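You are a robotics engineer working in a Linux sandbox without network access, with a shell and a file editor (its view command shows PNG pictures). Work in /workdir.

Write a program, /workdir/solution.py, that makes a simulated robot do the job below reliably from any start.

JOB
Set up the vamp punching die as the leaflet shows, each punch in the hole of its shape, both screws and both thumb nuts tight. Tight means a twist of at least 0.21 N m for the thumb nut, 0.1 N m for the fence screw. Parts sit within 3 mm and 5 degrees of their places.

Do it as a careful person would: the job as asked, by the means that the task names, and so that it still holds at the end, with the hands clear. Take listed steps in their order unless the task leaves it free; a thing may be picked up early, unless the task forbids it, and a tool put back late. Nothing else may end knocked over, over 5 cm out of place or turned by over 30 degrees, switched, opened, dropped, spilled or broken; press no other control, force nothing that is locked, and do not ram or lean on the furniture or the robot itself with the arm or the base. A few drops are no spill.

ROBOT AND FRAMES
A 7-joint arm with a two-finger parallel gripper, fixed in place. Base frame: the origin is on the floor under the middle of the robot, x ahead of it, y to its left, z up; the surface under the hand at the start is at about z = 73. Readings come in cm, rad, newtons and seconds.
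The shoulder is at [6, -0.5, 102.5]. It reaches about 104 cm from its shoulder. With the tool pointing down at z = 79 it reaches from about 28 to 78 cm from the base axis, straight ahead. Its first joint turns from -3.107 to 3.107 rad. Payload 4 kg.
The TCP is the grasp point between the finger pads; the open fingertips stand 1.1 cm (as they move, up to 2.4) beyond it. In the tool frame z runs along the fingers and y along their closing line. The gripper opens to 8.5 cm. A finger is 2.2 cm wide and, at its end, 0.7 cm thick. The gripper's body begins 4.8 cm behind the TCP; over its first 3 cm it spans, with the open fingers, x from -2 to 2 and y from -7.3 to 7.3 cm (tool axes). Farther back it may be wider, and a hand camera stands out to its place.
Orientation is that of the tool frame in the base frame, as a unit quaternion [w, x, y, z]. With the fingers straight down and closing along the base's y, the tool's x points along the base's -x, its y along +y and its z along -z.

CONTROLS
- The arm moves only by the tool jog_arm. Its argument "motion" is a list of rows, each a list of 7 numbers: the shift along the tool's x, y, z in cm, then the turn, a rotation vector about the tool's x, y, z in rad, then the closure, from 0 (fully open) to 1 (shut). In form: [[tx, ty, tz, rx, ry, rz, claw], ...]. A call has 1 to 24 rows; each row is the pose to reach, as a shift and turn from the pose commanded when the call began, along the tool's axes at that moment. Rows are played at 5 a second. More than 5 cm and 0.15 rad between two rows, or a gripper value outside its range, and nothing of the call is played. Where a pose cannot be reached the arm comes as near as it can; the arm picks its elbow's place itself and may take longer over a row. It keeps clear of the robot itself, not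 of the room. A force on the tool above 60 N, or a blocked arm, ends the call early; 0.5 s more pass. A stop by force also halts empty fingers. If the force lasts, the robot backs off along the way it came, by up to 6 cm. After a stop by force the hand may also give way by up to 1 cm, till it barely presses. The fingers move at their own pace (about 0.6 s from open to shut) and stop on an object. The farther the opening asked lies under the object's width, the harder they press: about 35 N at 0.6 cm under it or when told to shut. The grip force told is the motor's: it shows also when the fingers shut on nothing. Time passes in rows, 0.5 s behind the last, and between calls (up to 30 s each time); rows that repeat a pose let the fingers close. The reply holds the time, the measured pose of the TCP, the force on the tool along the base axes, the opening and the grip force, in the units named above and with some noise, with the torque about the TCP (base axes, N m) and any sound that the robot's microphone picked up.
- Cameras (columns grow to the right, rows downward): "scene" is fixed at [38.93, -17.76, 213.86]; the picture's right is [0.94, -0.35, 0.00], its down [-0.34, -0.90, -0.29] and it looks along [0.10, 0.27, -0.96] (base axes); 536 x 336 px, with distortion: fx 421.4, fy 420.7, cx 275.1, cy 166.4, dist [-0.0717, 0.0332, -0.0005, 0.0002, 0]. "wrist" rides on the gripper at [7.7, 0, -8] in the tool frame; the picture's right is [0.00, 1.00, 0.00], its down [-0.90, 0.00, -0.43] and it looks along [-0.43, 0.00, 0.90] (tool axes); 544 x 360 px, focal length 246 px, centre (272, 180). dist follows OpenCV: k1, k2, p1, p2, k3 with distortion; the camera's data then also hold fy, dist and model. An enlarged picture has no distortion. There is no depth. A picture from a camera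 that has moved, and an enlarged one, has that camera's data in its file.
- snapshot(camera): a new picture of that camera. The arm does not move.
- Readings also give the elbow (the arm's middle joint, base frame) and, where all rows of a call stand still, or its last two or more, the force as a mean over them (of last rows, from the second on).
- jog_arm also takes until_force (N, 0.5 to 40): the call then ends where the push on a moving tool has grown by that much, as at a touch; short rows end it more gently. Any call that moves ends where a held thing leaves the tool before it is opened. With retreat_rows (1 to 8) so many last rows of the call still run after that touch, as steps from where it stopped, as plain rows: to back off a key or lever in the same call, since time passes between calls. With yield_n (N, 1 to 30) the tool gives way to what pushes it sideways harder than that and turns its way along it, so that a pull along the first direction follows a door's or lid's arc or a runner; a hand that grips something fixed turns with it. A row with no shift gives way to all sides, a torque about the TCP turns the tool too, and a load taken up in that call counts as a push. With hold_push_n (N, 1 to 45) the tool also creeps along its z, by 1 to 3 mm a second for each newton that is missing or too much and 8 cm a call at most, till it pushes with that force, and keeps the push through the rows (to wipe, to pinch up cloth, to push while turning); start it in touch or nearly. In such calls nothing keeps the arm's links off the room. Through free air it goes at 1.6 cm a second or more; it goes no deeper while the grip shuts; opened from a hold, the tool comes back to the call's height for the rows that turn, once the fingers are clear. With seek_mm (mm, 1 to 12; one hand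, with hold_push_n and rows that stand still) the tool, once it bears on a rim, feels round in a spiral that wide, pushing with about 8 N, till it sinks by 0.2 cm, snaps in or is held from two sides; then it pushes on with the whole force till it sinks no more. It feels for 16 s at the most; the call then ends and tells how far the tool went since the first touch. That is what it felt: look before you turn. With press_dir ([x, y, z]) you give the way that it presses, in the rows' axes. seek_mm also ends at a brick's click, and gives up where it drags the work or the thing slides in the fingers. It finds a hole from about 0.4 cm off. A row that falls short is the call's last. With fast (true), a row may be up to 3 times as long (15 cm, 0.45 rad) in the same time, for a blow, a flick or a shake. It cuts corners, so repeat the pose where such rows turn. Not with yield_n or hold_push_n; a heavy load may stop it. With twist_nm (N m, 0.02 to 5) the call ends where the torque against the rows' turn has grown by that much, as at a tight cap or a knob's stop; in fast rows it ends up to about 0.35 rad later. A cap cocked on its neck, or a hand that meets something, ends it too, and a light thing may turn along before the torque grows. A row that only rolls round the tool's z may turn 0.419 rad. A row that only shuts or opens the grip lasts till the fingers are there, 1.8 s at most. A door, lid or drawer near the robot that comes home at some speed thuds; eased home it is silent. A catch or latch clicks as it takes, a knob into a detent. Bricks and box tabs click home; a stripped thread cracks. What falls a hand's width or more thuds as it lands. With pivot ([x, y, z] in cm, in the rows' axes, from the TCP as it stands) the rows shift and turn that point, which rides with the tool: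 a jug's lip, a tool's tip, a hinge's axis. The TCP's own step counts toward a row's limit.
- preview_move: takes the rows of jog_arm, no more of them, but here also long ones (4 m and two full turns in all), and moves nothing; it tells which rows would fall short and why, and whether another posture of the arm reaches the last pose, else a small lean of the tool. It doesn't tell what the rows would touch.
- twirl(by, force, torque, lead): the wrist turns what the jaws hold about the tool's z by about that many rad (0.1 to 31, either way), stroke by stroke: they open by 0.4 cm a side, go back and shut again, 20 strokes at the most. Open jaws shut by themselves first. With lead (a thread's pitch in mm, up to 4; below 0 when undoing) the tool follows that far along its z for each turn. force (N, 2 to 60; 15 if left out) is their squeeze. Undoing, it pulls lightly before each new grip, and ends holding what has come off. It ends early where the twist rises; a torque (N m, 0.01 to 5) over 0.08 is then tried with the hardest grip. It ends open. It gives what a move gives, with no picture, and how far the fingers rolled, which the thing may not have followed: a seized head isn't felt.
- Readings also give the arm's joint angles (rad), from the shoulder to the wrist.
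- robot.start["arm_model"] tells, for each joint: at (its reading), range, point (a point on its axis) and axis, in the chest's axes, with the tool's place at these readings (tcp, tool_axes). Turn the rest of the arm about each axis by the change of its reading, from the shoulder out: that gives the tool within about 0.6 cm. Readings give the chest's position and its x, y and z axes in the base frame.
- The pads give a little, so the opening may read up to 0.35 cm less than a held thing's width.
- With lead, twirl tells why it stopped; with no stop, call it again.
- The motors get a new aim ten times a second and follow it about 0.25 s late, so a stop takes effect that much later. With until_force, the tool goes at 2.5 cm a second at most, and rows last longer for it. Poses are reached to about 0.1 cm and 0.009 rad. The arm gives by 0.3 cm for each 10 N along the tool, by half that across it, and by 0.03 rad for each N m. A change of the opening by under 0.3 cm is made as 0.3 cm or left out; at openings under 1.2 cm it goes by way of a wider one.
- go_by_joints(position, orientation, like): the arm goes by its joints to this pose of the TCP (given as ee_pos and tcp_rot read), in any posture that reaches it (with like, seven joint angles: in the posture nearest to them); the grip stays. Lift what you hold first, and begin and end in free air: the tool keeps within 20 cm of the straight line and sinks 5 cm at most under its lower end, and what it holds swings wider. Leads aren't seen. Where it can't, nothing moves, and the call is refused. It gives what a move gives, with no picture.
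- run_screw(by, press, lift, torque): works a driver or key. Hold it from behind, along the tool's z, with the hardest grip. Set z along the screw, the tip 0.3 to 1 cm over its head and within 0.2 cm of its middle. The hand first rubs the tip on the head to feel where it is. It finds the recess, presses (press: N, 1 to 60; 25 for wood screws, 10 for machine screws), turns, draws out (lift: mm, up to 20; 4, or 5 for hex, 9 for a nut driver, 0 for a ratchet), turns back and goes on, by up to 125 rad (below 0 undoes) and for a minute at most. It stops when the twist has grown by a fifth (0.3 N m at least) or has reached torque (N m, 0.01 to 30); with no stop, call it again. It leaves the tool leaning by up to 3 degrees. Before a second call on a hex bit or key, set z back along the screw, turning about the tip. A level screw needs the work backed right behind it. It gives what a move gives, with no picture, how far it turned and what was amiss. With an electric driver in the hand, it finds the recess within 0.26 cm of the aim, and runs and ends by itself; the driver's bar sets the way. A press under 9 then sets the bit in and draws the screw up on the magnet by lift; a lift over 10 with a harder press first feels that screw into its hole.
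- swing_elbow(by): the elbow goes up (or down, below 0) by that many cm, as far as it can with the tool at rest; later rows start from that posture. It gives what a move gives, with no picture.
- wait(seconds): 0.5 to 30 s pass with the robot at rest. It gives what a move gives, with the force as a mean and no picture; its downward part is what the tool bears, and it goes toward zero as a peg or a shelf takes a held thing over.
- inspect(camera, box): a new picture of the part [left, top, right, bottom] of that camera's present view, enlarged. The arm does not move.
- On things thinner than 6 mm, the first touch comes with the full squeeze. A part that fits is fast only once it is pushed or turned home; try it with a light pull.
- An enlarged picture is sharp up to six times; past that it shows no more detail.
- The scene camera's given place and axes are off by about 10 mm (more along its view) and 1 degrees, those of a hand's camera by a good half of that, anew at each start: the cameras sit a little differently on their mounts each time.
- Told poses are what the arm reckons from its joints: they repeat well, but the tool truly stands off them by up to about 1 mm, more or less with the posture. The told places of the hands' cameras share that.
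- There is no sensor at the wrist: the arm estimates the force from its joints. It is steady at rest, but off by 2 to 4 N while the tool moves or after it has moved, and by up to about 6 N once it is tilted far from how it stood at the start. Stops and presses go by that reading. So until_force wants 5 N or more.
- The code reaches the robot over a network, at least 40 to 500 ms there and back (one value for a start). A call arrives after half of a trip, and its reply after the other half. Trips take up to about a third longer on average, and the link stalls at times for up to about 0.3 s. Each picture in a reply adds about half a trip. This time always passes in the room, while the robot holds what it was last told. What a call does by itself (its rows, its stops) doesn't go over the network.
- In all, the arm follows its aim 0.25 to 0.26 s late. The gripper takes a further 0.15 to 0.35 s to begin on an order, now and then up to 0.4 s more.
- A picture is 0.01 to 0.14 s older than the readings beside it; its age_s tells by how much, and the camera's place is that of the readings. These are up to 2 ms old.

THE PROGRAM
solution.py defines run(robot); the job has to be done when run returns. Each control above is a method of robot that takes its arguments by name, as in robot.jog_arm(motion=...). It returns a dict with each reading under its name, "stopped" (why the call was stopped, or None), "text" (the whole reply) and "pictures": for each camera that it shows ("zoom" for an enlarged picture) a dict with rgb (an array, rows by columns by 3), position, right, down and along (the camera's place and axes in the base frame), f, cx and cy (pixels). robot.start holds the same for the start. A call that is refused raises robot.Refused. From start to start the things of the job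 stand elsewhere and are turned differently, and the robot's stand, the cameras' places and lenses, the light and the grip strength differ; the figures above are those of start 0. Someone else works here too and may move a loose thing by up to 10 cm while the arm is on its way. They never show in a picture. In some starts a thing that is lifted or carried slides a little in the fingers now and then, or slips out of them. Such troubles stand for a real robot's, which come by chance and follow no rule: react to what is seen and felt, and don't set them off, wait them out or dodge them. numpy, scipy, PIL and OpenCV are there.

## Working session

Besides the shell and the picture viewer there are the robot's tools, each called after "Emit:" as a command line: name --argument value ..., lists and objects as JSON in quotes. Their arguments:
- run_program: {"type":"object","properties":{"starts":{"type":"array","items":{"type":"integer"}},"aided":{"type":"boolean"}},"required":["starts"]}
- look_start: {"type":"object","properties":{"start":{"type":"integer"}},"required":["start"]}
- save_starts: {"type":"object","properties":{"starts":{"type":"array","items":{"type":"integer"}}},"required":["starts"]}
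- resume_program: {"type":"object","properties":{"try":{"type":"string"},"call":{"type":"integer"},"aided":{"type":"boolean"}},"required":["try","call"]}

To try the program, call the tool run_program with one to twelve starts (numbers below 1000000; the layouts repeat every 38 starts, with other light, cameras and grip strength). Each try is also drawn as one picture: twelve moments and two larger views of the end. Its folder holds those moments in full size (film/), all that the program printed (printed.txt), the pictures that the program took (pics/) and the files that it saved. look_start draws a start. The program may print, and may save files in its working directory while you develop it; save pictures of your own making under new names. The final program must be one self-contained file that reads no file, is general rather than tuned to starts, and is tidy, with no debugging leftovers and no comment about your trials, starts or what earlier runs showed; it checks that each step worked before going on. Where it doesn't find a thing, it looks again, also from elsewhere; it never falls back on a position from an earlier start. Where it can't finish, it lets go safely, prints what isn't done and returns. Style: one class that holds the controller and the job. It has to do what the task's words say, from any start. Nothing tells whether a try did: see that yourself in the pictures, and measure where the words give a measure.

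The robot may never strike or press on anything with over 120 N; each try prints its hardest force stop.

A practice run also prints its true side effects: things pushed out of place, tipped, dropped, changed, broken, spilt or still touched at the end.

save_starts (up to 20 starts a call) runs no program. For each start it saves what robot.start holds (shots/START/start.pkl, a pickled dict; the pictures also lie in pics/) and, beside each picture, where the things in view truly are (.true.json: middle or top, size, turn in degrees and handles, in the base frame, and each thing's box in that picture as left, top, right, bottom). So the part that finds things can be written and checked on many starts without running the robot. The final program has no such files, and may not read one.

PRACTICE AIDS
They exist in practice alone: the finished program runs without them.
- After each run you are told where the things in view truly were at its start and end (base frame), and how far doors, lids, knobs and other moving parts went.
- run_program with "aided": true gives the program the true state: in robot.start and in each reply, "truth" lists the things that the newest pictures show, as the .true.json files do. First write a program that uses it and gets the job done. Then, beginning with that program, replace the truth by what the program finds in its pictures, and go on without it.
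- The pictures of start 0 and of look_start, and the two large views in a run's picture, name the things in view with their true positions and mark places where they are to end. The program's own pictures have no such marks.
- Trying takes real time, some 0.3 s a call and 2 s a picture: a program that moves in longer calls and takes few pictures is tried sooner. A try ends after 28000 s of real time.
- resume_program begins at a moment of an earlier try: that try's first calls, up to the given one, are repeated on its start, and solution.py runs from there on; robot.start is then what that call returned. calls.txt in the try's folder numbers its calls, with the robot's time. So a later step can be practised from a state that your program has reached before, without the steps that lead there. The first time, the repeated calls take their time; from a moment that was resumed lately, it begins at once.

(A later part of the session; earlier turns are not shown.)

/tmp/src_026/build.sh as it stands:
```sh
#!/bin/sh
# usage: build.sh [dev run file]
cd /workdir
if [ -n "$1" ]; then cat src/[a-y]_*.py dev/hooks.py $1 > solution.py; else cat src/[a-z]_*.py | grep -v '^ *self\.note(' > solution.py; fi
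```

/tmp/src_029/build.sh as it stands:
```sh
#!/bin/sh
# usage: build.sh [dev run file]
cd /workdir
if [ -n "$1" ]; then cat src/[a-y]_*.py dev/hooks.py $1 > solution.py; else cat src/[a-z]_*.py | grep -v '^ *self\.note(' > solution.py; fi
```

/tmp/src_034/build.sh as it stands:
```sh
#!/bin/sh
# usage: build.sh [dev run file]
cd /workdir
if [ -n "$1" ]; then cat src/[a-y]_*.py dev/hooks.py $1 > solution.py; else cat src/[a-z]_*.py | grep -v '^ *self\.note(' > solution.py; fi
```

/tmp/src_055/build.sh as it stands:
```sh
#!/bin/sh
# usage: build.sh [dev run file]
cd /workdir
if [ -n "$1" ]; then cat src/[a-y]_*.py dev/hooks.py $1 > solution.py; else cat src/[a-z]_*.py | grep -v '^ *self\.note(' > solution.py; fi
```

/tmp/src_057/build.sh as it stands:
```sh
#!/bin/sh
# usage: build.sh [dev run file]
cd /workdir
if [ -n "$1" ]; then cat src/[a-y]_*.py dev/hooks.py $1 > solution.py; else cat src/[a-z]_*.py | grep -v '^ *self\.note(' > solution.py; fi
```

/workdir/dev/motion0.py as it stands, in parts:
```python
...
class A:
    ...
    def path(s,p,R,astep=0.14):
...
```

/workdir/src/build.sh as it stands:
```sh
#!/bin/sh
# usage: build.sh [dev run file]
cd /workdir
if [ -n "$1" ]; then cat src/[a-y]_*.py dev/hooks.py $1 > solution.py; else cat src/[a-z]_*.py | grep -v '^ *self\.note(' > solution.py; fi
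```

View /tmp/m.png

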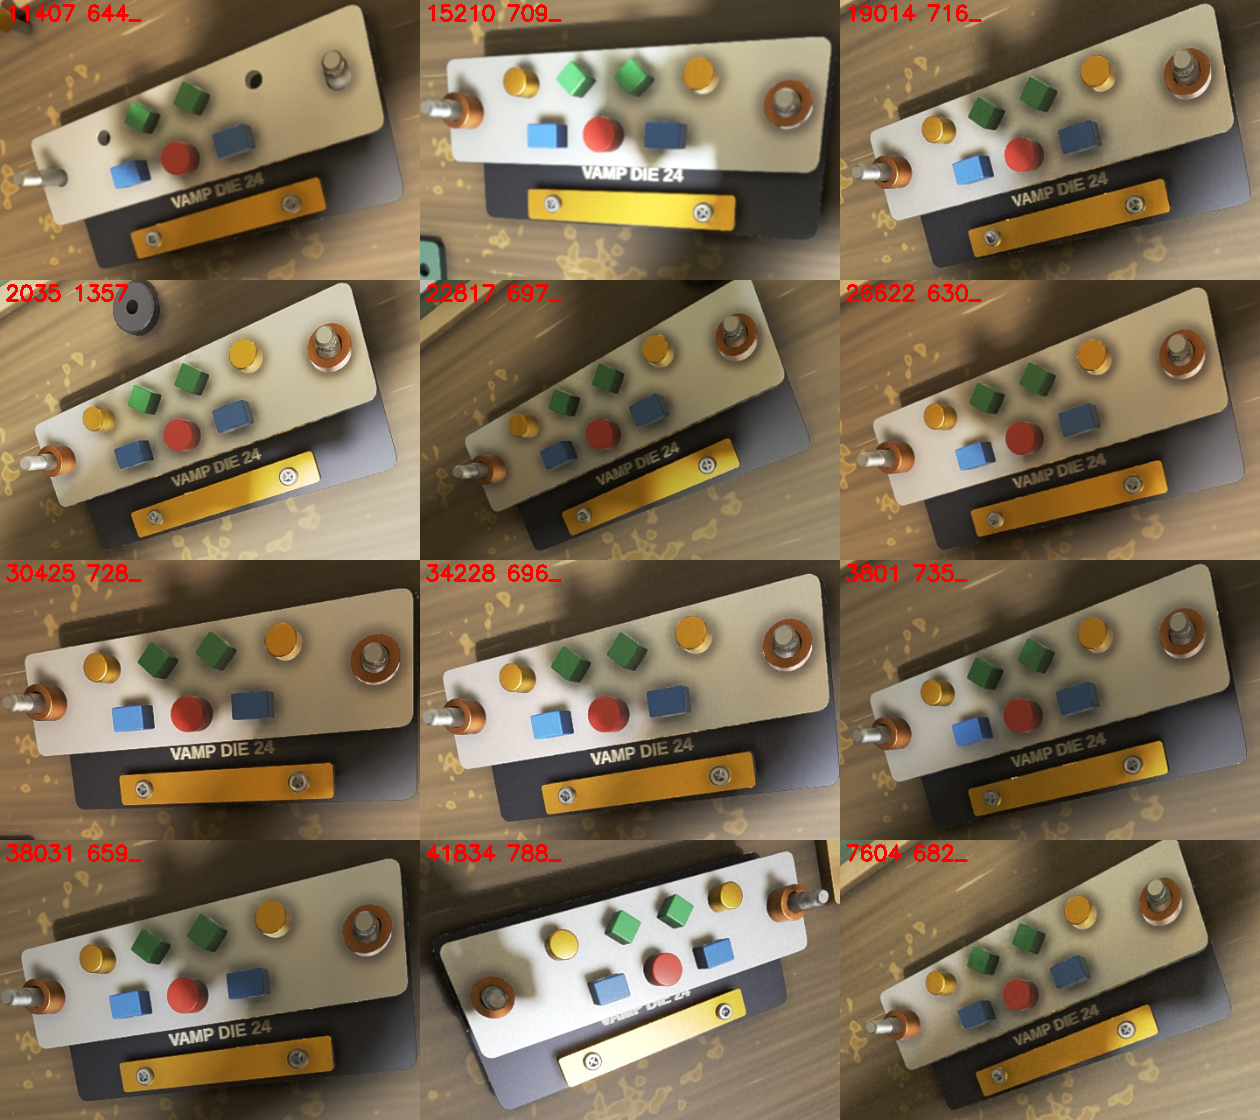

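View /workdir/runs/058_start11407/film.png

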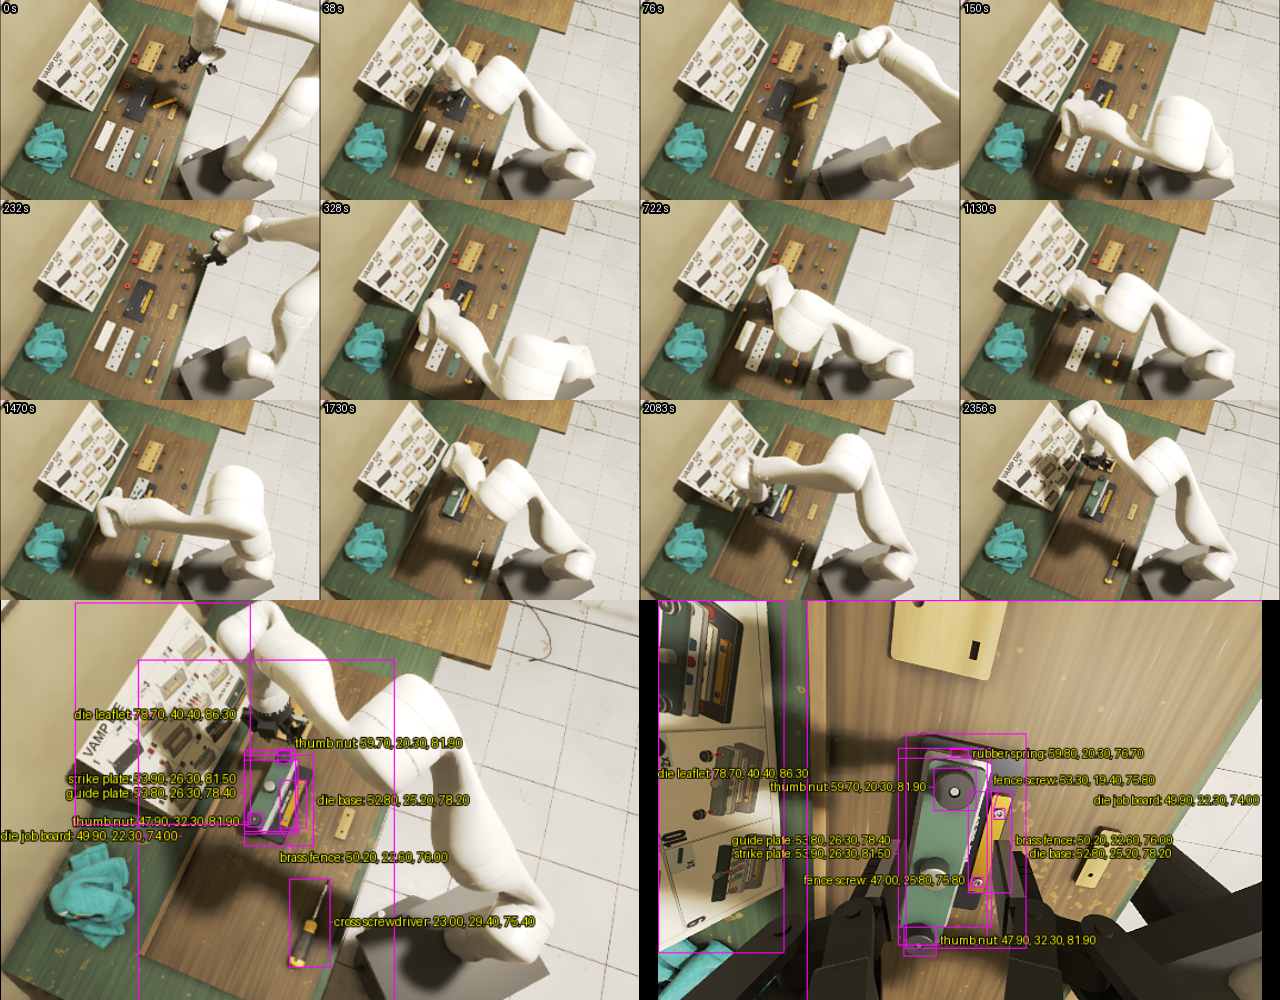

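```bash
cd /workdir && python3 - <<'E'
L=[l.split() for l in open('runs/058_start11407/calls.txt')]
L=[l for l in L if l[0].isdigit()]
out='';p=0
for l in L:
    n,t,k=int(l[0]),float(l[1]),l[3]
    if n%40==0: out+=f'\n[{n}] '
    out+={'inspect':'i','twirl':'TW%.0f'%(t-p),'swing_elbow':'E','go_by_joints':'G'}.get(k,'%.1f'%(t-p))+' '; p=t
print(out)
import glob,cv2,numpy as np,os
fs=sorted(glob.glob('runs/058_start11407/pics/*_zoom.png'),key=lambda f:int(os.path.basename(f).split('_')[0]))
sel=[f for f in fs if 700<int(os.path.basename(f).split('_')[0])<750][:16]
ims=[]
for f in sel:
    im=cv2.resize(cv2.imread(f),(300,200)); cv2.putText(im,os.path.basename(f)[:3],(5,20),0,0.7,(0,0,255),2); ims.append(im)
cv2.imwrite('/tmp/m.png',np.vstack([np.hstack(ims[i:i+4]) for i in range(0,16,4)]))
E
```

```text
G 1.8 1.2 i 1.2 i i i 3.6 i 3.5 i 3.7 i E 3.0 i 3.6 3.5 1.5 3.0 i 3.9 i 2.0 i 3.0 i 1.8 i 2.6 i 1.8 i 3.0 i 1.8 i 2.3 
[40] i 1.8 i 2.8 i 1.8 i 2.8 i 2.0 i 2.6 i 1.8 i 2.6 i 1.9 i 32.5 i 2.8 i 4.5 i 1.3 3.3 1.3 1.6 3.4 2.4 i 2.7 1.2 1.5 3.3 i i 2.7 i 
[80] i 3.4 i 3.0 i 11.7 i 1.3 3.3 1.1 1.6 4.6 1.6 i 3.1 1.4 1.6 3.7 i 3.6 i 11.1 i 1.2 3.3 1.2 1.6 4.1 i 2.7 1.1 1.6 3.9 i E 2.6 i 8.0 1.4 i 
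[120] 1.2 3.3 1.2 1.5 E 3.9 2.2 i 4.6 1.0 1.1 1.2 1.6 3.4 i i E 2.6 i i 4.2 i E 3.5 i 7.2 2.0 i 1.2 3.3 1.2 1.6 3.6 2.6 2.1 i 4.3 0.9 1.2 1.2 
[160] 1.6 E 3.4 i i 2.6 i i E 1.8 i i 1.9 i i 19.9 i 1.2 4.6 1.2 1.6 4.0 3.8 i 2.7 1.1 1.6 E 3.4 1.2 i 2.6 i E 2.9 1.4 i 1.2 3.3 1.2 
[200] 1.6 E 4.5 2.2 i 2.9 1.0 1.4 1.2 1.5 2.9 i i 2.6 i i 3.2 i i 2.6 i i 3.2 2.8 1.2 TW89 1.3 1.6 E 3.0 2.8 1.3 i i 2.7 i i 3.1 2.7 1.2 
[240] TW63 1.3 1.5 E 3.0 2.9 2.2 i i 2.6 i i 3.1 2.9 1.2 TW77 1.3 1.6 E 3.4 3.1 i i 2.7 i i 3.1 2.7 1.2 TW72 1.3 1.6 E 3.0 2.8 2.2 i i 2.7 i 
[280] i 3.1 2.9 1.2 TW47 1.3 1.6 3.5 2.0 i i 2.7 i i 2.9 2.7 1.1 TW64 1.3 1.6 2.7 i i 2.6 i i 3.0 3.0 1.1 i 0.8 1.2 3.0 1.2 2.3 i 0.8 1.2 3.0 1.2 
[320] 2.4 i 0.8 1.6 3.0 1.1 2.4 i 0.8 1.6 2.3 i i 2.6 i i 3.2 2.6 1.2 i 0.8 1.6 3.0 1.2 2.4 i 0.9 1.2 2.9 1.2 2.4 i 0.8 1.7 3.0 1.6 2.3 i 0.8 1.6 
[360] 2.5 i 2.8 i 4.6 i 0.9 3.2 1.7 1.6 3.6 2.7 2.1 i 5.0 1.2 1.6 3.9 i i 2.6 i i 2.6 i 3.2 i 11.2 i 1.3 3.2 1.2 1.6 4.0 i 5.5 2.9 1.2 1.6 3.9 
[400] i i 2.6 i i 3.8 i 2.4 i 11.3 i 1.0 3.3 1.5 1.6 3.9 1.8 i 5.5 3.0 1.2 1.5 3.9 i i 2.7 i i 3.6 i 2.6 i 3.8 1.8 i 0.8 3.3 1.7 1.5 4.6 
[440] i 5.5 1.0 1.5 1.6 3.9 i i 2.8 i i 6.0 i 2.8 i 4.5 i 1.3 3.2 1.4 1.6 5.0 i 3.5 1.1 1.7 2.7 i i 2.9 i i 3.6 i 2.8 i 5.5 i 1.2 3.3 
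[480] 1.1 1.6 4.0 3.2 i 3.9 1.2 1.6 3.5 i i 2.9 i i 2.7 i 3.4 i 11.1 i 1.2 3.8 1.2 1.6 3.6 2.3 i 2.7 1.1 1.6 3.1 i 2.7 i 6.4 2.0 i 1.3 3.2 1.2 
[520] 1.6 4.4 3.8 i 3.8 1.4 1.6 3.1 i i 2.9 i i 3.9 i E 2.4 i 7.3 i 1.5 3.2 1.2 1.6 3.0 1.1 i 2.6 1.2 1.6 3.1 i 2.6 i 7.1 3.0 i 1.3 3.2 1.2 
[560] 1.6 5.4 4.2 2.7 i 3.7 1.2 1.6 4.1 i i 2.8 i i 3.5 i 2.4 i 5.2 i 1.3 3.2 1.2 1.6 3.6 1.2 i 3.9 1.7 1.6 3.1 1.6 i i 2.6 i i E 2.0 i 
[600] 3.2 i 6.1 i 1.3 3.2 1.2 1.6 2.8 i 4.0 1.2 1.6 3.2 i i 2.9 i i 4.1 i 2.6 i 5.9 i 1.3 3.3 1.2 1.5 4.4 i 3.3 5.4 1.6 1.6 2.7 i i 2.8 i 
[640] i 3.3 i 2.8 i 8.3 i 1.2 3.3 1.4 1.6 4.1 i 4.9 1.5 1.6 2.5 i i 2.8 i i 3.8 i 2.4 i 8.8 i 1.3 3.2 1.2 1.6 3.8 i 3.8 8.7 1.2 1.6 2.3 i 
[680] i 2.8 i i 4.2 i 2.9 i 4.3 i 0.8 3.3 1.7 1.6 3.6 2.5 1.8 i 3.9 1.2 1.6 3.9 i i 2.8 i i 12.8 i 3.2 i 3.6 i 1.4 3.2 1.2 1.6 4.4 i 2.5 
[720] 3.9 1.2 1.5 2.6 i i 2.8 i i 4.4 i 2.8 i 3.4 i 1.3 3.3 1.1 1.6 3.4 i 2.4 17.6 1.9 1.6 2.3 i i 2.8 i i 2.8 i i 2.8 i i 2.8 2.6 1.2 
[760] TW64 1.2 1.6 E 3.3 2.6 2.2 i i 2.8 i i 2.8 2.7 1.1 TW64 1.2 1.6 E 3.4 2.9 1.8 i i 2.8 i i 3.8 2.7 1.1 1.3 1.3 TW63 1.3 1.6 E 3.4 2.8 2.0 i 
[800] i 2.8 i i 2.8 2.6 1.2 TW64 1.1 1.6 E 3.2 2.8 1.9 i i 2.9 i i 2.9 2.7 1.2 TW30 1.0 1.6 3.5 1.3 i i 2.9 i i 3.9 2.7 1.2 1.2 1.3 TW41 1.3 1.6 
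[840] 3.3 i i 2.8 i i 2.8 2.6 1.2 i 0.8 1.2 3.0 1.6 2.3 i 1.0 1.2 3.0 1.1 2.4 i 0.8 1.3 2.9 1.2 2.4 i 0.8 1.6 2.3 i i 2.8 i i 3.8 2.6 1.2 1.3 
[880] 1.3 i 0.8 1.2 2.9 1.2 2.4 i 0.8 1.2 3.0 1.2 2.3 i 0.9 1.3 3.0 1.2 2.4 i 0.9 1.6 1.7 
```

View /tmp/m.png

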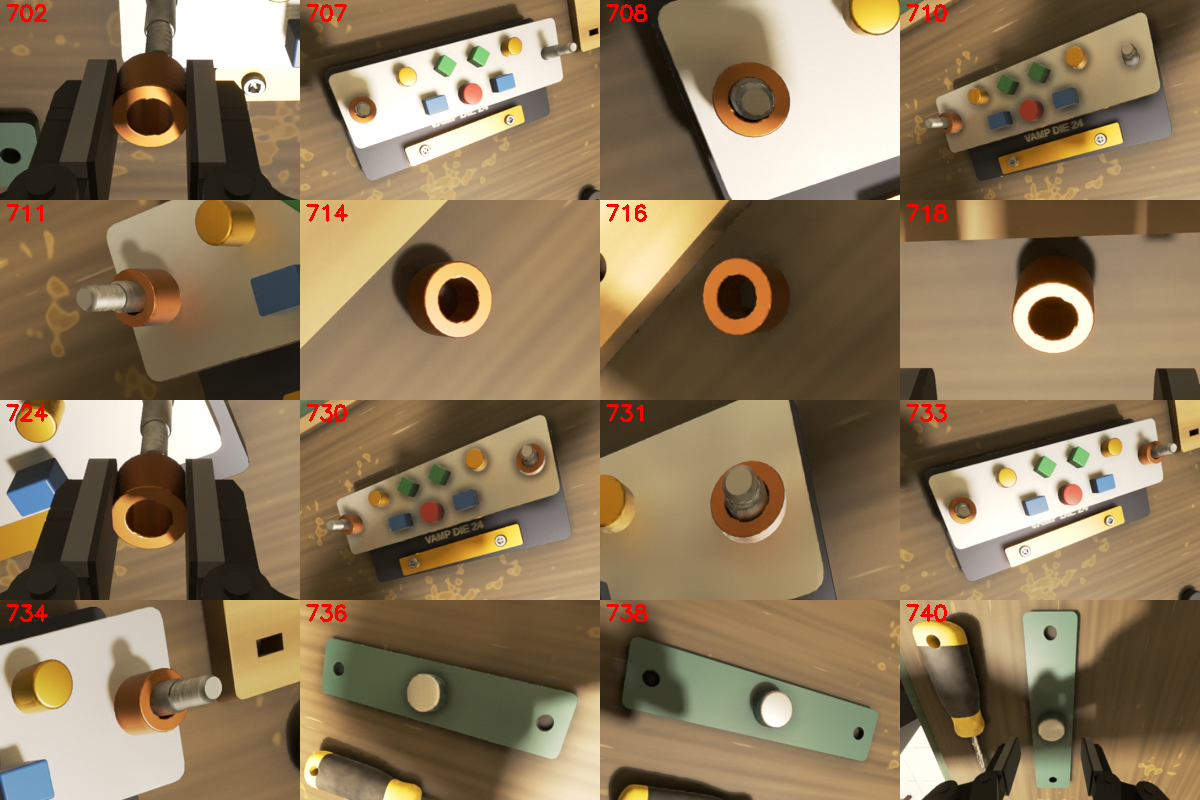

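```bash
cd /workdir && awk '$1>=741 && $1<=745' runs/058_start11407/calls.txt; cmp solution.py /tmp/solution_057.py && cp solution.py dev/solution_058.py; cat > solution.py <<'E'
def run(robot):
    print(robot.start['text'])
E
```

```text
741 1787.8 s jog_arm
742 1805.4 s jog_arm
743 1807.3 s jog_arm
744 1808.9 s jog_arm
745 1811.2 s jog_arm
```

Emit:
resume_program --try "058_start11407" --call 742

```text
start 11407: the program ran to its end; ended at 1805 s after 0 calls; force stops 1, the hardest at 60 N; side effects: vd nut1 is still touched; picture: runs/059_start11407/film.png
truly, at the start (base frame, cm): nylon pad middle [43.1, 46.7, 74.4], turned -45.0 degrees; brass fence middle [46.2, 14.5, 74.4], turned 87.0 degrees; guide plate middle [34.6, 42.4, 74.4], turned -45.0 degrees; strike plate middle [28.3, 36.1, 75.1], turned -45.0 degrees; round punch middle [57.9, -0.4, 75.7], turned -174.0 degrees; round punch middle [53.9, 42.1, 75.7], turned 58.0 degrees; diamond punch middle [67.0, -12.5, 75.7], turned -45.0 degrees; diamond punch middle [62.1, 1.1, 75.7], turned -104.0 degrees; slot punch middle [56.4, 33.9, 74.5], turned 8.0 degrees; slot punch middle [70.9, -11.7, 74.5], turned -120.0 degrees; large punch middle [77.1, 17.2, 75.7], turned -78.0 degrees; rubber spring middle [73.8, 19.6, 75.1], turned 164.0 degrees; bronze bush middle [41.9, 7.4, 74.6], turned 51.0 degrees; rubber spring middle [61.7, 28.2, 75.1], turned -90.0 degrees; bronze bush middle [72.8, 2.7, 74.6], turned -169.0 degrees; thumb nut middle [65.5, 8.6, 74.7], turned -108.0 degrees
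truly, at the end (base frame, cm): nylon pad middle [53.8, 26.2, 76.0], turned 135.0 degrees; brass fence middle [50.2, 22.6, 76.0], turned -44.0 degrees; guide plate middle [53.8, 26.2, 78.4], turned -45.0 degrees; strike plate middle [53.9, 26.3, 81.5], turned 134.0 degrees; round punch middle [58.0, 23.9, 78.4], turned -146.0 degrees; round punch middle [51.5, 30.5, 78.4], turned -148.0 degrees; diamond punch middle [55.8, 26.1, 78.4], turned 90.0 degrees; diamond punch middle [53.7, 28.2, 78.4], turned -92.0 degrees; thumb nut middle [47.9, 32.2, 82.7], turned -89.0 degrees; thumb nut middle [59.7, 20.3, 82.7], turned 163.0 degrees; die base middle [52.8, 25.2, 78.2], turned -45.0 degrees; die job board middle [49.9, 22.3, 74.0], turned -45.0 degrees; die leaflet middle [78.7, 40.4, 86.3], turned -46.0 degrees; cross screwdriver middle [23.0, 29.4, 75.4], turned -45.0 degrees
time_s: 1805.4
ee_pos: [59.66, 20.36, 84.54]
tcp_rot: [0.0, 0.979, 0.204, 0.008]
force: [-2.0, -1.5, 7.2]
mean force: [-0.4, -0.27, 6.03]
moment: [0.02, -0.28, 0.12]
grip_width: 2.91
finger_force: 35.0
joint angles: [0.414, 0.796, 0.096, 1.325, -0.079, 1.009, 0.103]
elbow: [33.79, 11.6, 131.91]
joints allow a turn about the tool's z of: [3.665, -3.665]
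the tool went since the first touch: [-0.05, -0.01, -0.12]
chest position: [-0.01, -0.01, 102.46]
chest axes: [[1.0, 0.0, 0.0002], [0.0, 1.0, 0.0001], [-0.0002, -0.0001, 1.0]]
stops so far: 1, the hardest at 60 N
```

Emit:
resume_program --try "058_start11407" --call 225

```text
start 11407: the program ran to its end; ended at 537 s after 0 calls; force stops 1, the hardest at 60 N; side effects: none; picture: runs/060_start11407/film.png
truly, at the start (base frame, cm): nylon pad middle [43.1, 46.7, 74.4], turned -45.0 degrees; brass fence middle [46.2, 14.5, 74.4], turned 87.0 degrees; guide plate middle [34.6, 42.4, 74.4], turned -45.0 degrees; strike plate middle [28.3, 36.1, 75.1], turned -45.0 degrees; round punch middle [57.9, -0.4, 75.7], turned -174.0 degrees; round punch middle [53.9, 42.1, 75.7], turned 58.0 degrees; diamond punch middle [67.0, -12.5, 75.7], turned -45.0 degrees; diamond punch middle [62.1, 1.1, 75.7], turned -104.0 degrees; slot punch middle [56.4, 33.9, 74.5], turned 8.0 degrees; slot punch middle [70.9, -11.7, 74.5], turned -120.0 degrees; large punch middle [77.1, 17.2, 75.7], turned -78.0 degrees; rubber spring middle [73.8, 19.6, 75.1], turned 164.0 degrees; bronze bush middle [41.9, 7.4, 74.6], turned 51.0 degrees; rubber spring middle [61.7, 28.2, 75.1], turned -90.0 degrees; bronze bush middle [72.8, 2.7, 74.6], turned -169.0 degrees; thumb nut middle [65.5, 8.6, 74.7], turned -108.0 degrees
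truly, at the end (base frame, cm): nylon pad middle [43.1, 46.7, 74.4], turned -45.0 degrees; brass fence middle [50.0, 22.6, 76.0], turned -44.0 degrees; guide plate middle [34.6, 42.4, 74.4], turned -45.0 degrees; strike plate middle [28.3, 36.1, 75.1], turned -45.0 degrees; round punch middle [57.9, -0.3, 75.7], turned -174.0 degrees; round punch middle [53.9, 42.2, 75.7], turned 58.0 degrees; diamond punch middle [67.0, -12.5, 75.7], turned -45.0 degrees; diamond punch middle [62.1, 1.2, 75.7], turned -104.0 degrees; slot punch middle [56.4, 33.9, 74.5], turned 8.0 degrees; slot punch middle [70.9, -11.7, 74.5], turned -120.0 degrees; large punch middle [77.1, 17.2, 75.7], turned -78.0 degrees; rubber spring middle [73.7, 19.6, 75.1], turned 164.0 degrees; bronze bush middle [41.9, 7.4, 74.6], turned 51.0 degrees; bronze bush middle [72.8, 2.7, 74.6], turned -169.0 degrees; thumb nut middle [65.5, 8.6, 74.7], turned -108.0 degrees; fence screw middle [46.8, 25.8, 76.1], turned 63.0 degrees
time_s: 537.1
ee_pos: [46.82, 25.91, 79.01]
tcp_rot: [-0.001, -0.294, 0.956, 0.002]
force: [0.4, 0.0, -1.6]
mean force: [0.35, 0.25, -1.24]
moment: [0.19, 0.06, 0.16]
grip_width: 1.77
finger_force: 0.1
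joint angles: [1.014, 0.829, 0.738, 1.73, -0.712, 0.871, -2.499]
elbow: [23.09, 26.2, 130.61]
chest position: [0.01, 0.0, 102.46]
chest axes: [[1.0, 0.0, 0.0], [0.0, 1.0, 0.0], [0.0, 0.0, 1.0]]
stops so far: 1, the hardest at 60 N
fingers rolled: 15.691
strokes: 9
```

```bash
cd /workdir && python3 - <<'E'
import glob,cv2,numpy as np,os
L=[l.split() for l in open('runs/058_start11407/calls.txt')]
ins=[int(l[0]) for l in L if l[0].isdigit() and l[3]=='inspect']
fs=sorted(glob.glob('runs/058_start11407/pics/*_zoom.png'),key=lambda f:int(os.path.basename(f).split('_')[0]))
sel=[(n,f) for n,f in zip(ins,fs) if 125<n<216][:28]
ims=[]
for n,f in sel:
    im=cv2.resize(cv2.imread(f),(330,220)); cv2.putText(im,'call %d'%n,(5,20),0,0.7,(0,0,255),2); ims.append(im)
while len(ims)%4: ims.append(ims[0]*0)
cv2.imwrite('/tmp/m.png',np.vstack([np.hstack(ims[i:i+4]) for i in range(0,len(ims),4)]))
E
awk '$1>=154 && $1<=183' runs/058_start11407/calls.txt | tr '\n' ';'
```

```text
154 309.6 s jog_arm;155 309.7 s inspect;156 314.0 s jog_arm;157 314.9 s jog_arm;158 316.1 s jog_arm;159 317.3 s jog_arm;160 318.9 s jog_arm;161 321.7 s swing_elbow;162 325.1 s jog_arm;163 325.1 s inspect;164 325.3 s inspect;165 327.9 s jog_arm;166 328.0 s inspect;167 328.1 s inspect;168 337.1 s swing_elbow;169 338.9 s jog_arm;170 339.0 s inspect;171 339.1 s inspect;172 341.0 s jog_arm;173 341.1 s inspect;174 341.2 s inspect;175 361.1 s jog_arm;176 361.2 s inspect;177 362.4 s jog_arm;178 367.0 s jog_arm;179 368.2 s jog_arm;180 369.8 s jog_arm;181 373.8 s jog_arm;182 377.6 s jog_arm;183 377.6 s inspect;
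```

View /tmp/m.png

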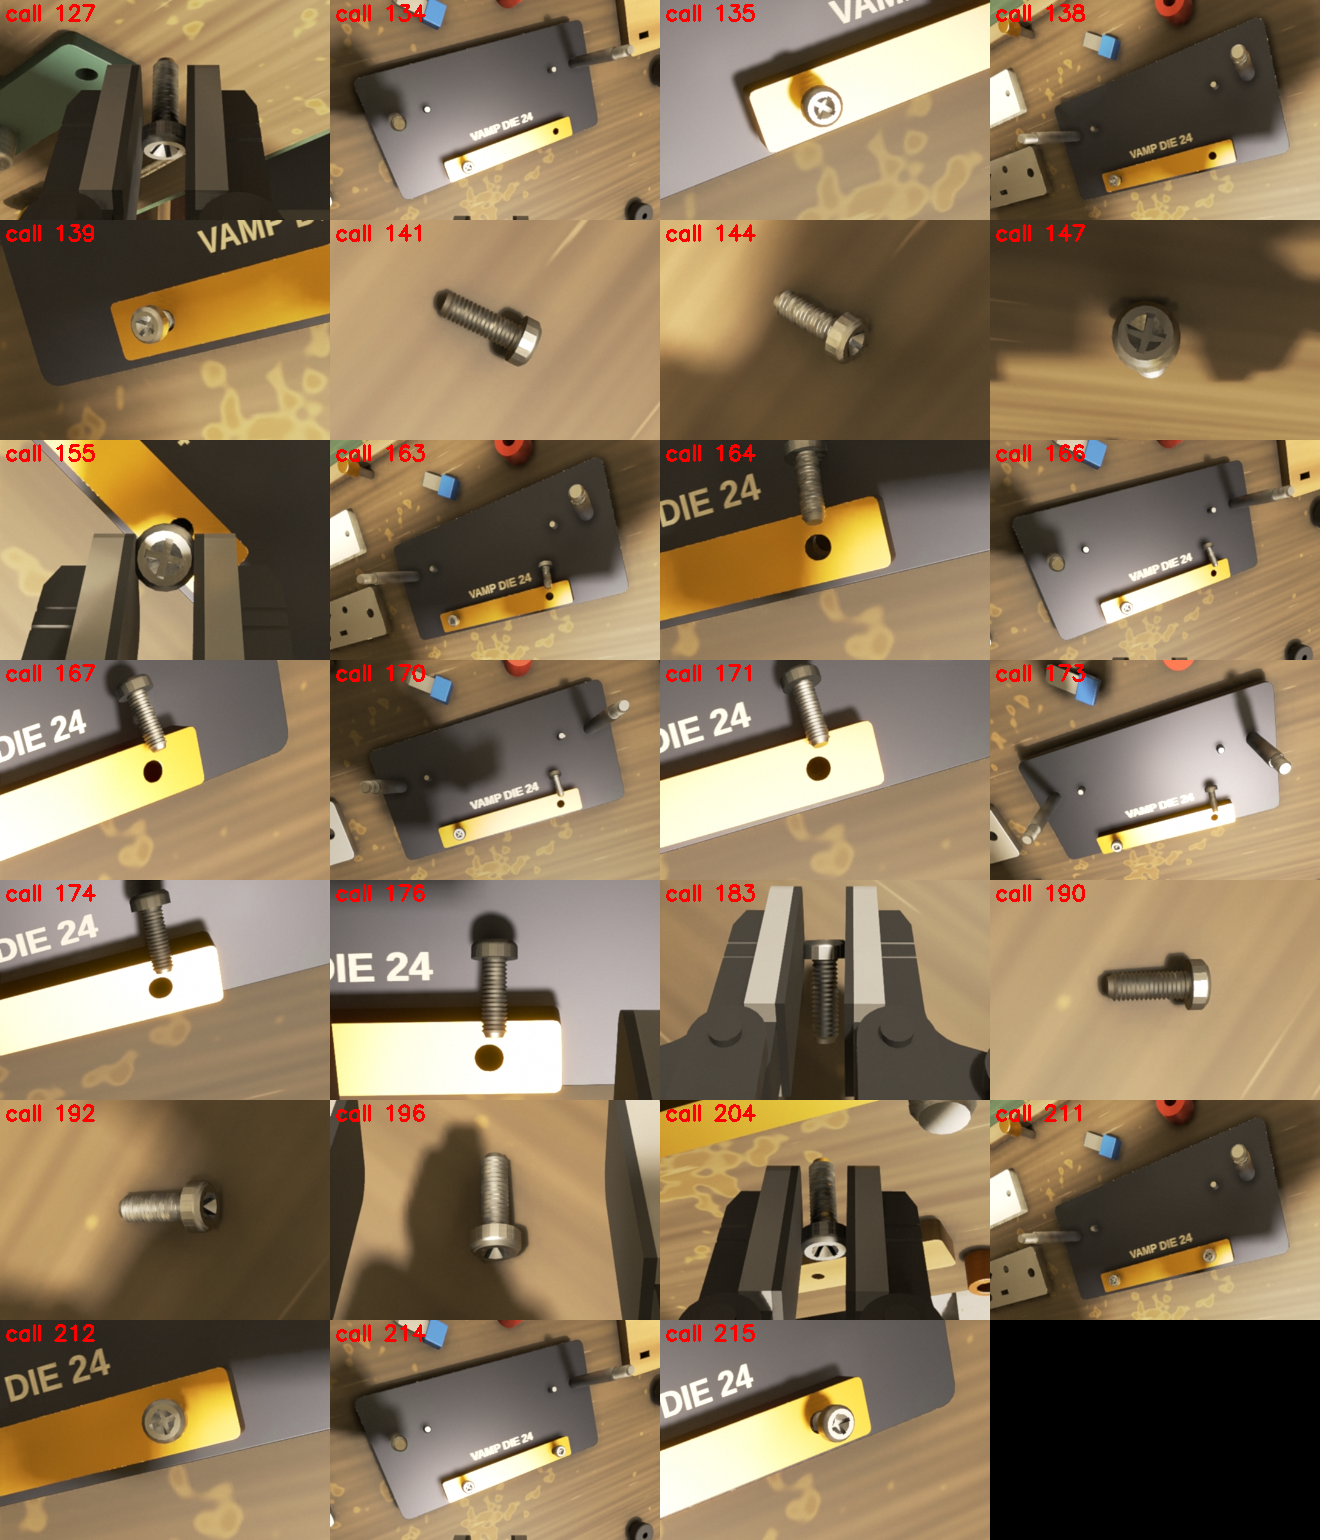

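Emit:
resume_program --try "058_start11407" --call 158

```text
start 11407: the program ran to its end; ended at 316 s after 0 calls; force stops 0; side effects: vd screw1 is still touched; picture: runs/061_start11407/film.png
truly, at the start (base frame, cm): nylon pad middle [43.1, 46.7, 74.4], turned -45.0 degrees; brass fence middle [46.2, 14.5, 74.4], turned 87.0 degrees; guide plate middle [34.6, 42.4, 74.4], turned -45.0 degrees; strike plate middle [28.3, 36.1, 75.1], turned -45.0 degrees; round punch middle [57.9, -0.4, 75.7], turned -174.0 degrees; round punch middle [53.9, 42.1, 75.7], turned 58.0 degrees; diamond punch middle [67.0, -12.5, 75.7], turned -45.0 degrees; diamond punch middle [62.1, 1.1, 75.7], turned -104.0 degrees; slot punch middle [56.4, 33.9, 74.5], turned 8.0 degrees; slot punch middle [70.9, -11.7, 74.5], turned -120.0 degrees; large punch middle [77.1, 17.2, 75.7], turned -78.0 degrees; rubber spring middle [73.8, 19.6, 75.1], turned 164.0 degrees; bronze bush middle [41.9, 7.4, 74.6], turned 51.0 degrees; rubber spring middle [61.7, 28.2, 75.1], turned -90.0 degrees; bronze bush middle [72.8, 2.7, 74.6], turned -169.0 degrees; thumb nut middle [65.5, 8.6, 74.7], turned -108.0 degrees
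truly, at the end (base frame, cm): nylon pad middle [43.1, 46.7, 74.4], turned -45.0 degrees; brass fence middle [50.0, 22.4, 76.0], turned -45.0 degrees; guide plate middle [34.6, 42.4, 74.4], turned -45.0 degrees; strike plate middle [28.3, 36.1, 75.1], turned -45.0 degrees; round punch middle [57.9, -0.4, 75.7], turned -174.0 degrees; round punch middle [53.9, 42.1, 75.7], turned 58.0 degrees; slot punch middle [56.4, 33.9, 74.5], turned 8.0 degrees; large punch middle [77.1, 17.2, 75.7], turned -78.0 degrees; rubber spring middle [73.8, 19.6, 75.1], turned 164.0 degrees; bronze bush middle [41.9, 7.4, 74.6], turned 51.0 degrees; rubber spring middle [61.7, 28.2, 75.1], turned -90.0 degrees; bronze bush middle [72.8, 2.7, 74.6], turned -169.0 degrees; thumb nut middle [65.5, 8.6, 74.7], turned -108.0 degrees; fence screw middle [46.9, 25.7, 76.4], turned -2.0 degrees; thumb nut middle [50.3, 2.1, 74.7], turned 147.0 degrees; fence screw middle [53.1, 19.3, 76.8], turned -105.0 degrees
time_s: 316.1
ee_pos: [53.17, 17.7, 79.35]
tcp_rot: [-0.182, 0.686, 0.681, 0.183]
force: [0.9, 1.0, 0.3]
mean force: [0.95, 1.02, 0.42]
moment: [-0.16, 0.03, 0.12]
grip_width: 1.05
finger_force: 35.0
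joint angles: [-0.445, 0.976, -0.819, 1.751, 0.243, 0.564, 1.283]
elbow: [36.89, -15.6, 126.41]
joints allow a turn about the tool's z of: [5.411, -2.443]
chest position: [0.01, 0.0, 102.46]
chest axes: [[1.0, 0.0, 0.0], [0.0, 1.0, 0.0], [0.0, 0.0, 1.0]]
```

Emit:
resume_program --try "058_start11407" --call 160

```text
start 11407: the program ran to its end; ended at 319 s after 0 calls; force stops 1, the hardest at 60 N; side effects: none; picture: runs/062_start11407/film.png
truly, at the start (base frame, cm): nylon pad middle [43.1, 46.7, 74.4], turned -45.0 degrees; brass fence middle [46.2, 14.5, 74.4], turned 87.0 degrees; guide plate middle [34.6, 42.4, 74.4], turned -45.0 degrees; strike plate middle [28.3, 36.1, 75.1], turned -45.0 degrees; round punch middle [57.9, -0.4, 75.7], turned -174.0 degrees; round punch middle [53.9, 42.1, 75.7], turned 58.0 degrees; diamond punch middle [67.0, -12.5, 75.7], turned -45.0 degrees; diamond punch middle [62.1, 1.1, 75.7], turned -104.0 degrees; slot punch middle [56.4, 33.9, 74.5], turned 8.0 degrees; slot punch middle [70.9, -11.7, 74.5], turned -120.0 degrees; large punch middle [77.1, 17.2, 75.7], turned -78.0 degrees; rubber spring middle [73.8, 19.6, 75.1], turned 164.0 degrees; bronze bush middle [41.9, 7.4, 74.6], turned 51.0 degrees; rubber spring middle [61.7, 28.2, 75.1], turned -90.0 degrees; bronze bush middle [72.8, 2.7, 74.6], turned -169.0 degrees; thumb nut middle [65.5, 8.6, 74.7], turned -108.0 degrees
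truly, at the end (base frame, cm): nylon pad middle [43.1, 46.7, 74.4], turned -45.0 degrees; brass fence middle [49.9, 22.6, 76.0], turned -45.0 degrees; guide plate middle [34.6, 42.4, 74.4], turned -45.0 degrees; strike plate middle [28.3, 36.1, 75.1], turned -45.0 degrees; round punch middle [57.9, -0.3, 75.7], turned -174.0 degrees; round punch middle [53.9, 42.2, 75.7], turned 58.0 degrees; slot punch middle [56.4, 33.9, 74.5], turned 8.0 degrees; large punch middle [77.1, 17.2, 75.7], turned -78.0 degrees; rubber spring middle [73.7, 19.6, 75.1], turned 164.0 degrees; bronze bush middle [41.9, 7.4, 74.6], turned 51.0 degrees; rubber spring middle [61.7, 28.2, 75.1], turned -90.0 degrees; bronze bush middle [72.8, 2.7, 74.6], turned -169.0 degrees; thumb nut middle [65.5, 8.6, 74.7], turned -108.0 degrees; fence screw middle [46.8, 25.8, 76.4], turned -2.0 degrees; thumb nut middle [50.3, 2.1, 74.7], turned 147.0 degrees; fence screw middle [54.4, 20.4, 76.4], turned -23.0 degrees
time_s: 318.9
ee_pos: [53.13, 17.61, 81.98]
tcp_rot: [-0.18, 0.686, 0.68, 0.184]
force: [-0.7, 1.9, -1.3]
mean force: [-0.75, 1.83, -1.22]
moment: [-0.1, -0.3, 0.02]
grip_width: 1.83
finger_force: 0.1
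joint angles: [-0.463, 0.927, -0.846, 1.747, 0.223, 0.607, 1.272]
elbow: [35.49, -15.5, 128.11]
joints allow a turn about the tool's z of: [5.411, -2.618]
chest position: [0.01, 0.0, 102.46]
chest axes: [[1.0, 0.0, 0.0], [0.0, 1.0, 0.0], [0.0, 0.0, 1.0]]
stops so far: 1, the hardest at 60 N
```

Emit:
resume_program --try "058_start11407" --call 159

```text
start 11407: the program ran to its end; ended at 317 s after 0 calls; force stops 1, the hardest at 60 N; side effects: none; picture: runs/063_start11407/film.png
truly, at the start (base frame, cm): nylon pad middle [43.1, 46.7, 74.4], turned -45.0 degrees; brass fence middle [46.2, 14.5, 74.4], turned 87.0 degrees; guide plate middle [34.6, 42.4, 74.4], turned -45.0 degrees; strike plate middle [28.3, 36.1, 75.1], turned -45.0 degrees; round punch middle [57.9, -0.4, 75.7], turned -174.0 degrees; round punch middle [53.9, 42.1, 75.7], turned 58.0 degrees; diamond punch middle [67.0, -12.5, 75.7], turned -45.0 degrees; diamond punch middle [62.1, 1.1, 75.7], turned -104.0 degrees; slot punch middle [56.4, 33.9, 74.5], turned 8.0 degrees; slot punch middle [70.9, -11.7, 74.5], turned -120.0 degrees; large punch middle [77.1, 17.2, 75.7], turned -78.0 degrees; rubber spring middle [73.8, 19.6, 75.1], turned 164.0 degrees; bronze bush middle [41.9, 7.4, 74.6], turned 51.0 degrees; rubber spring middle [61.7, 28.2, 75.1], turned -90.0 degrees; bronze bush middle [72.8, 2.7, 74.6], turned -169.0 degrees; thumb nut middle [65.5, 8.6, 74.7], turned -108.0 degrees
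truly, at the end (base frame, cm): nylon pad middle [43.1, 46.7, 74.4], turned -45.0 degrees; brass fence middle [49.9, 22.6, 76.0], turned -45.0 degrees; guide plate middle [34.6, 42.4, 74.4], turned -45.0 degrees; strike plate middle [28.3, 36.1, 75.1], turned -45.0 degrees; round punch middle [57.9, -0.3, 75.7], turned -174.0 degrees; round punch middle [53.9, 42.2, 75.7], turned 58.0 degrees; slot punch middle [56.4, 33.9, 74.5], turned 8.0 degrees; large punch middle [77.1, 17.2, 75.7], turned -78.0 degrees; rubber spring middle [73.7, 19.6, 75.1], turned 164.0 degrees; bronze bush middle [41.9, 7.4, 74.6], turned 51.0 degrees; rubber spring middle [61.7, 28.2, 75.1], turned -90.0 degrees; bronze bush middle [72.8, 2.7, 74.6], turned -169.0 degrees; fence screw middle [46.8, 25.8, 76.4], turned -2.0 degrees; thumb nut middle [50.3, 2.1, 74.7], turned 147.0 degrees; fence screw middle [54.4, 20.4, 76.4], turned -23.0 degrees; die job board middle [49.8, 22.3, 74.0], turned -45.0 degrees
time_s: 317.3
ee_pos: [53.2, 17.59, 79.44]
tcp_rot: [-0.179, 0.687, 0.68, 0.184]
force: [1.1, 0.8, -0.5]
mean force: [0.52, 0.36, 1.63]
moment: [-0.11, -0.02, 0.18]
grip_width: 1.35
finger_force: 0.1
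joint angles: [-0.447, 0.97, -0.817, 1.756, 0.244, 0.557, 1.281]
elbow: [36.79, -15.6, 126.61]
joints allow a turn about the tool's z of: [5.411, -2.443]
chest position: [0.01, 0.0, 102.46]
chest axes: [[1.0, 0.0, 0.0], [0.0, 1.0, 0.0], [0.0, 0.0, 1.0]]
stops so far: 1, the hardest at 60 N
stopped in row 1: the force on the tool passed its limit at 60 N (the readings are from after the stop); the commanded pose is now the measured one
```

```bash
cd /workdir && sh src/build.sh && cmp solution.py runs/058_start11407/solution.py && echo same && python3 -c "
s=[50010+(k-50010)%38+38*137*i for i,k in enumerate([2,5,8,11,12,16,19,20,23,27,30,33])]
print(s,[x%38 for x in s])"
```

```text
same
[50010, 55219, 60428, 65637, 70844, 76054, 81263, 86470, 91679, 96889, 102098, 107307] [2, 5, 8, 11, 12, 16, 19, 20, 23, 27, 30, 33]
```

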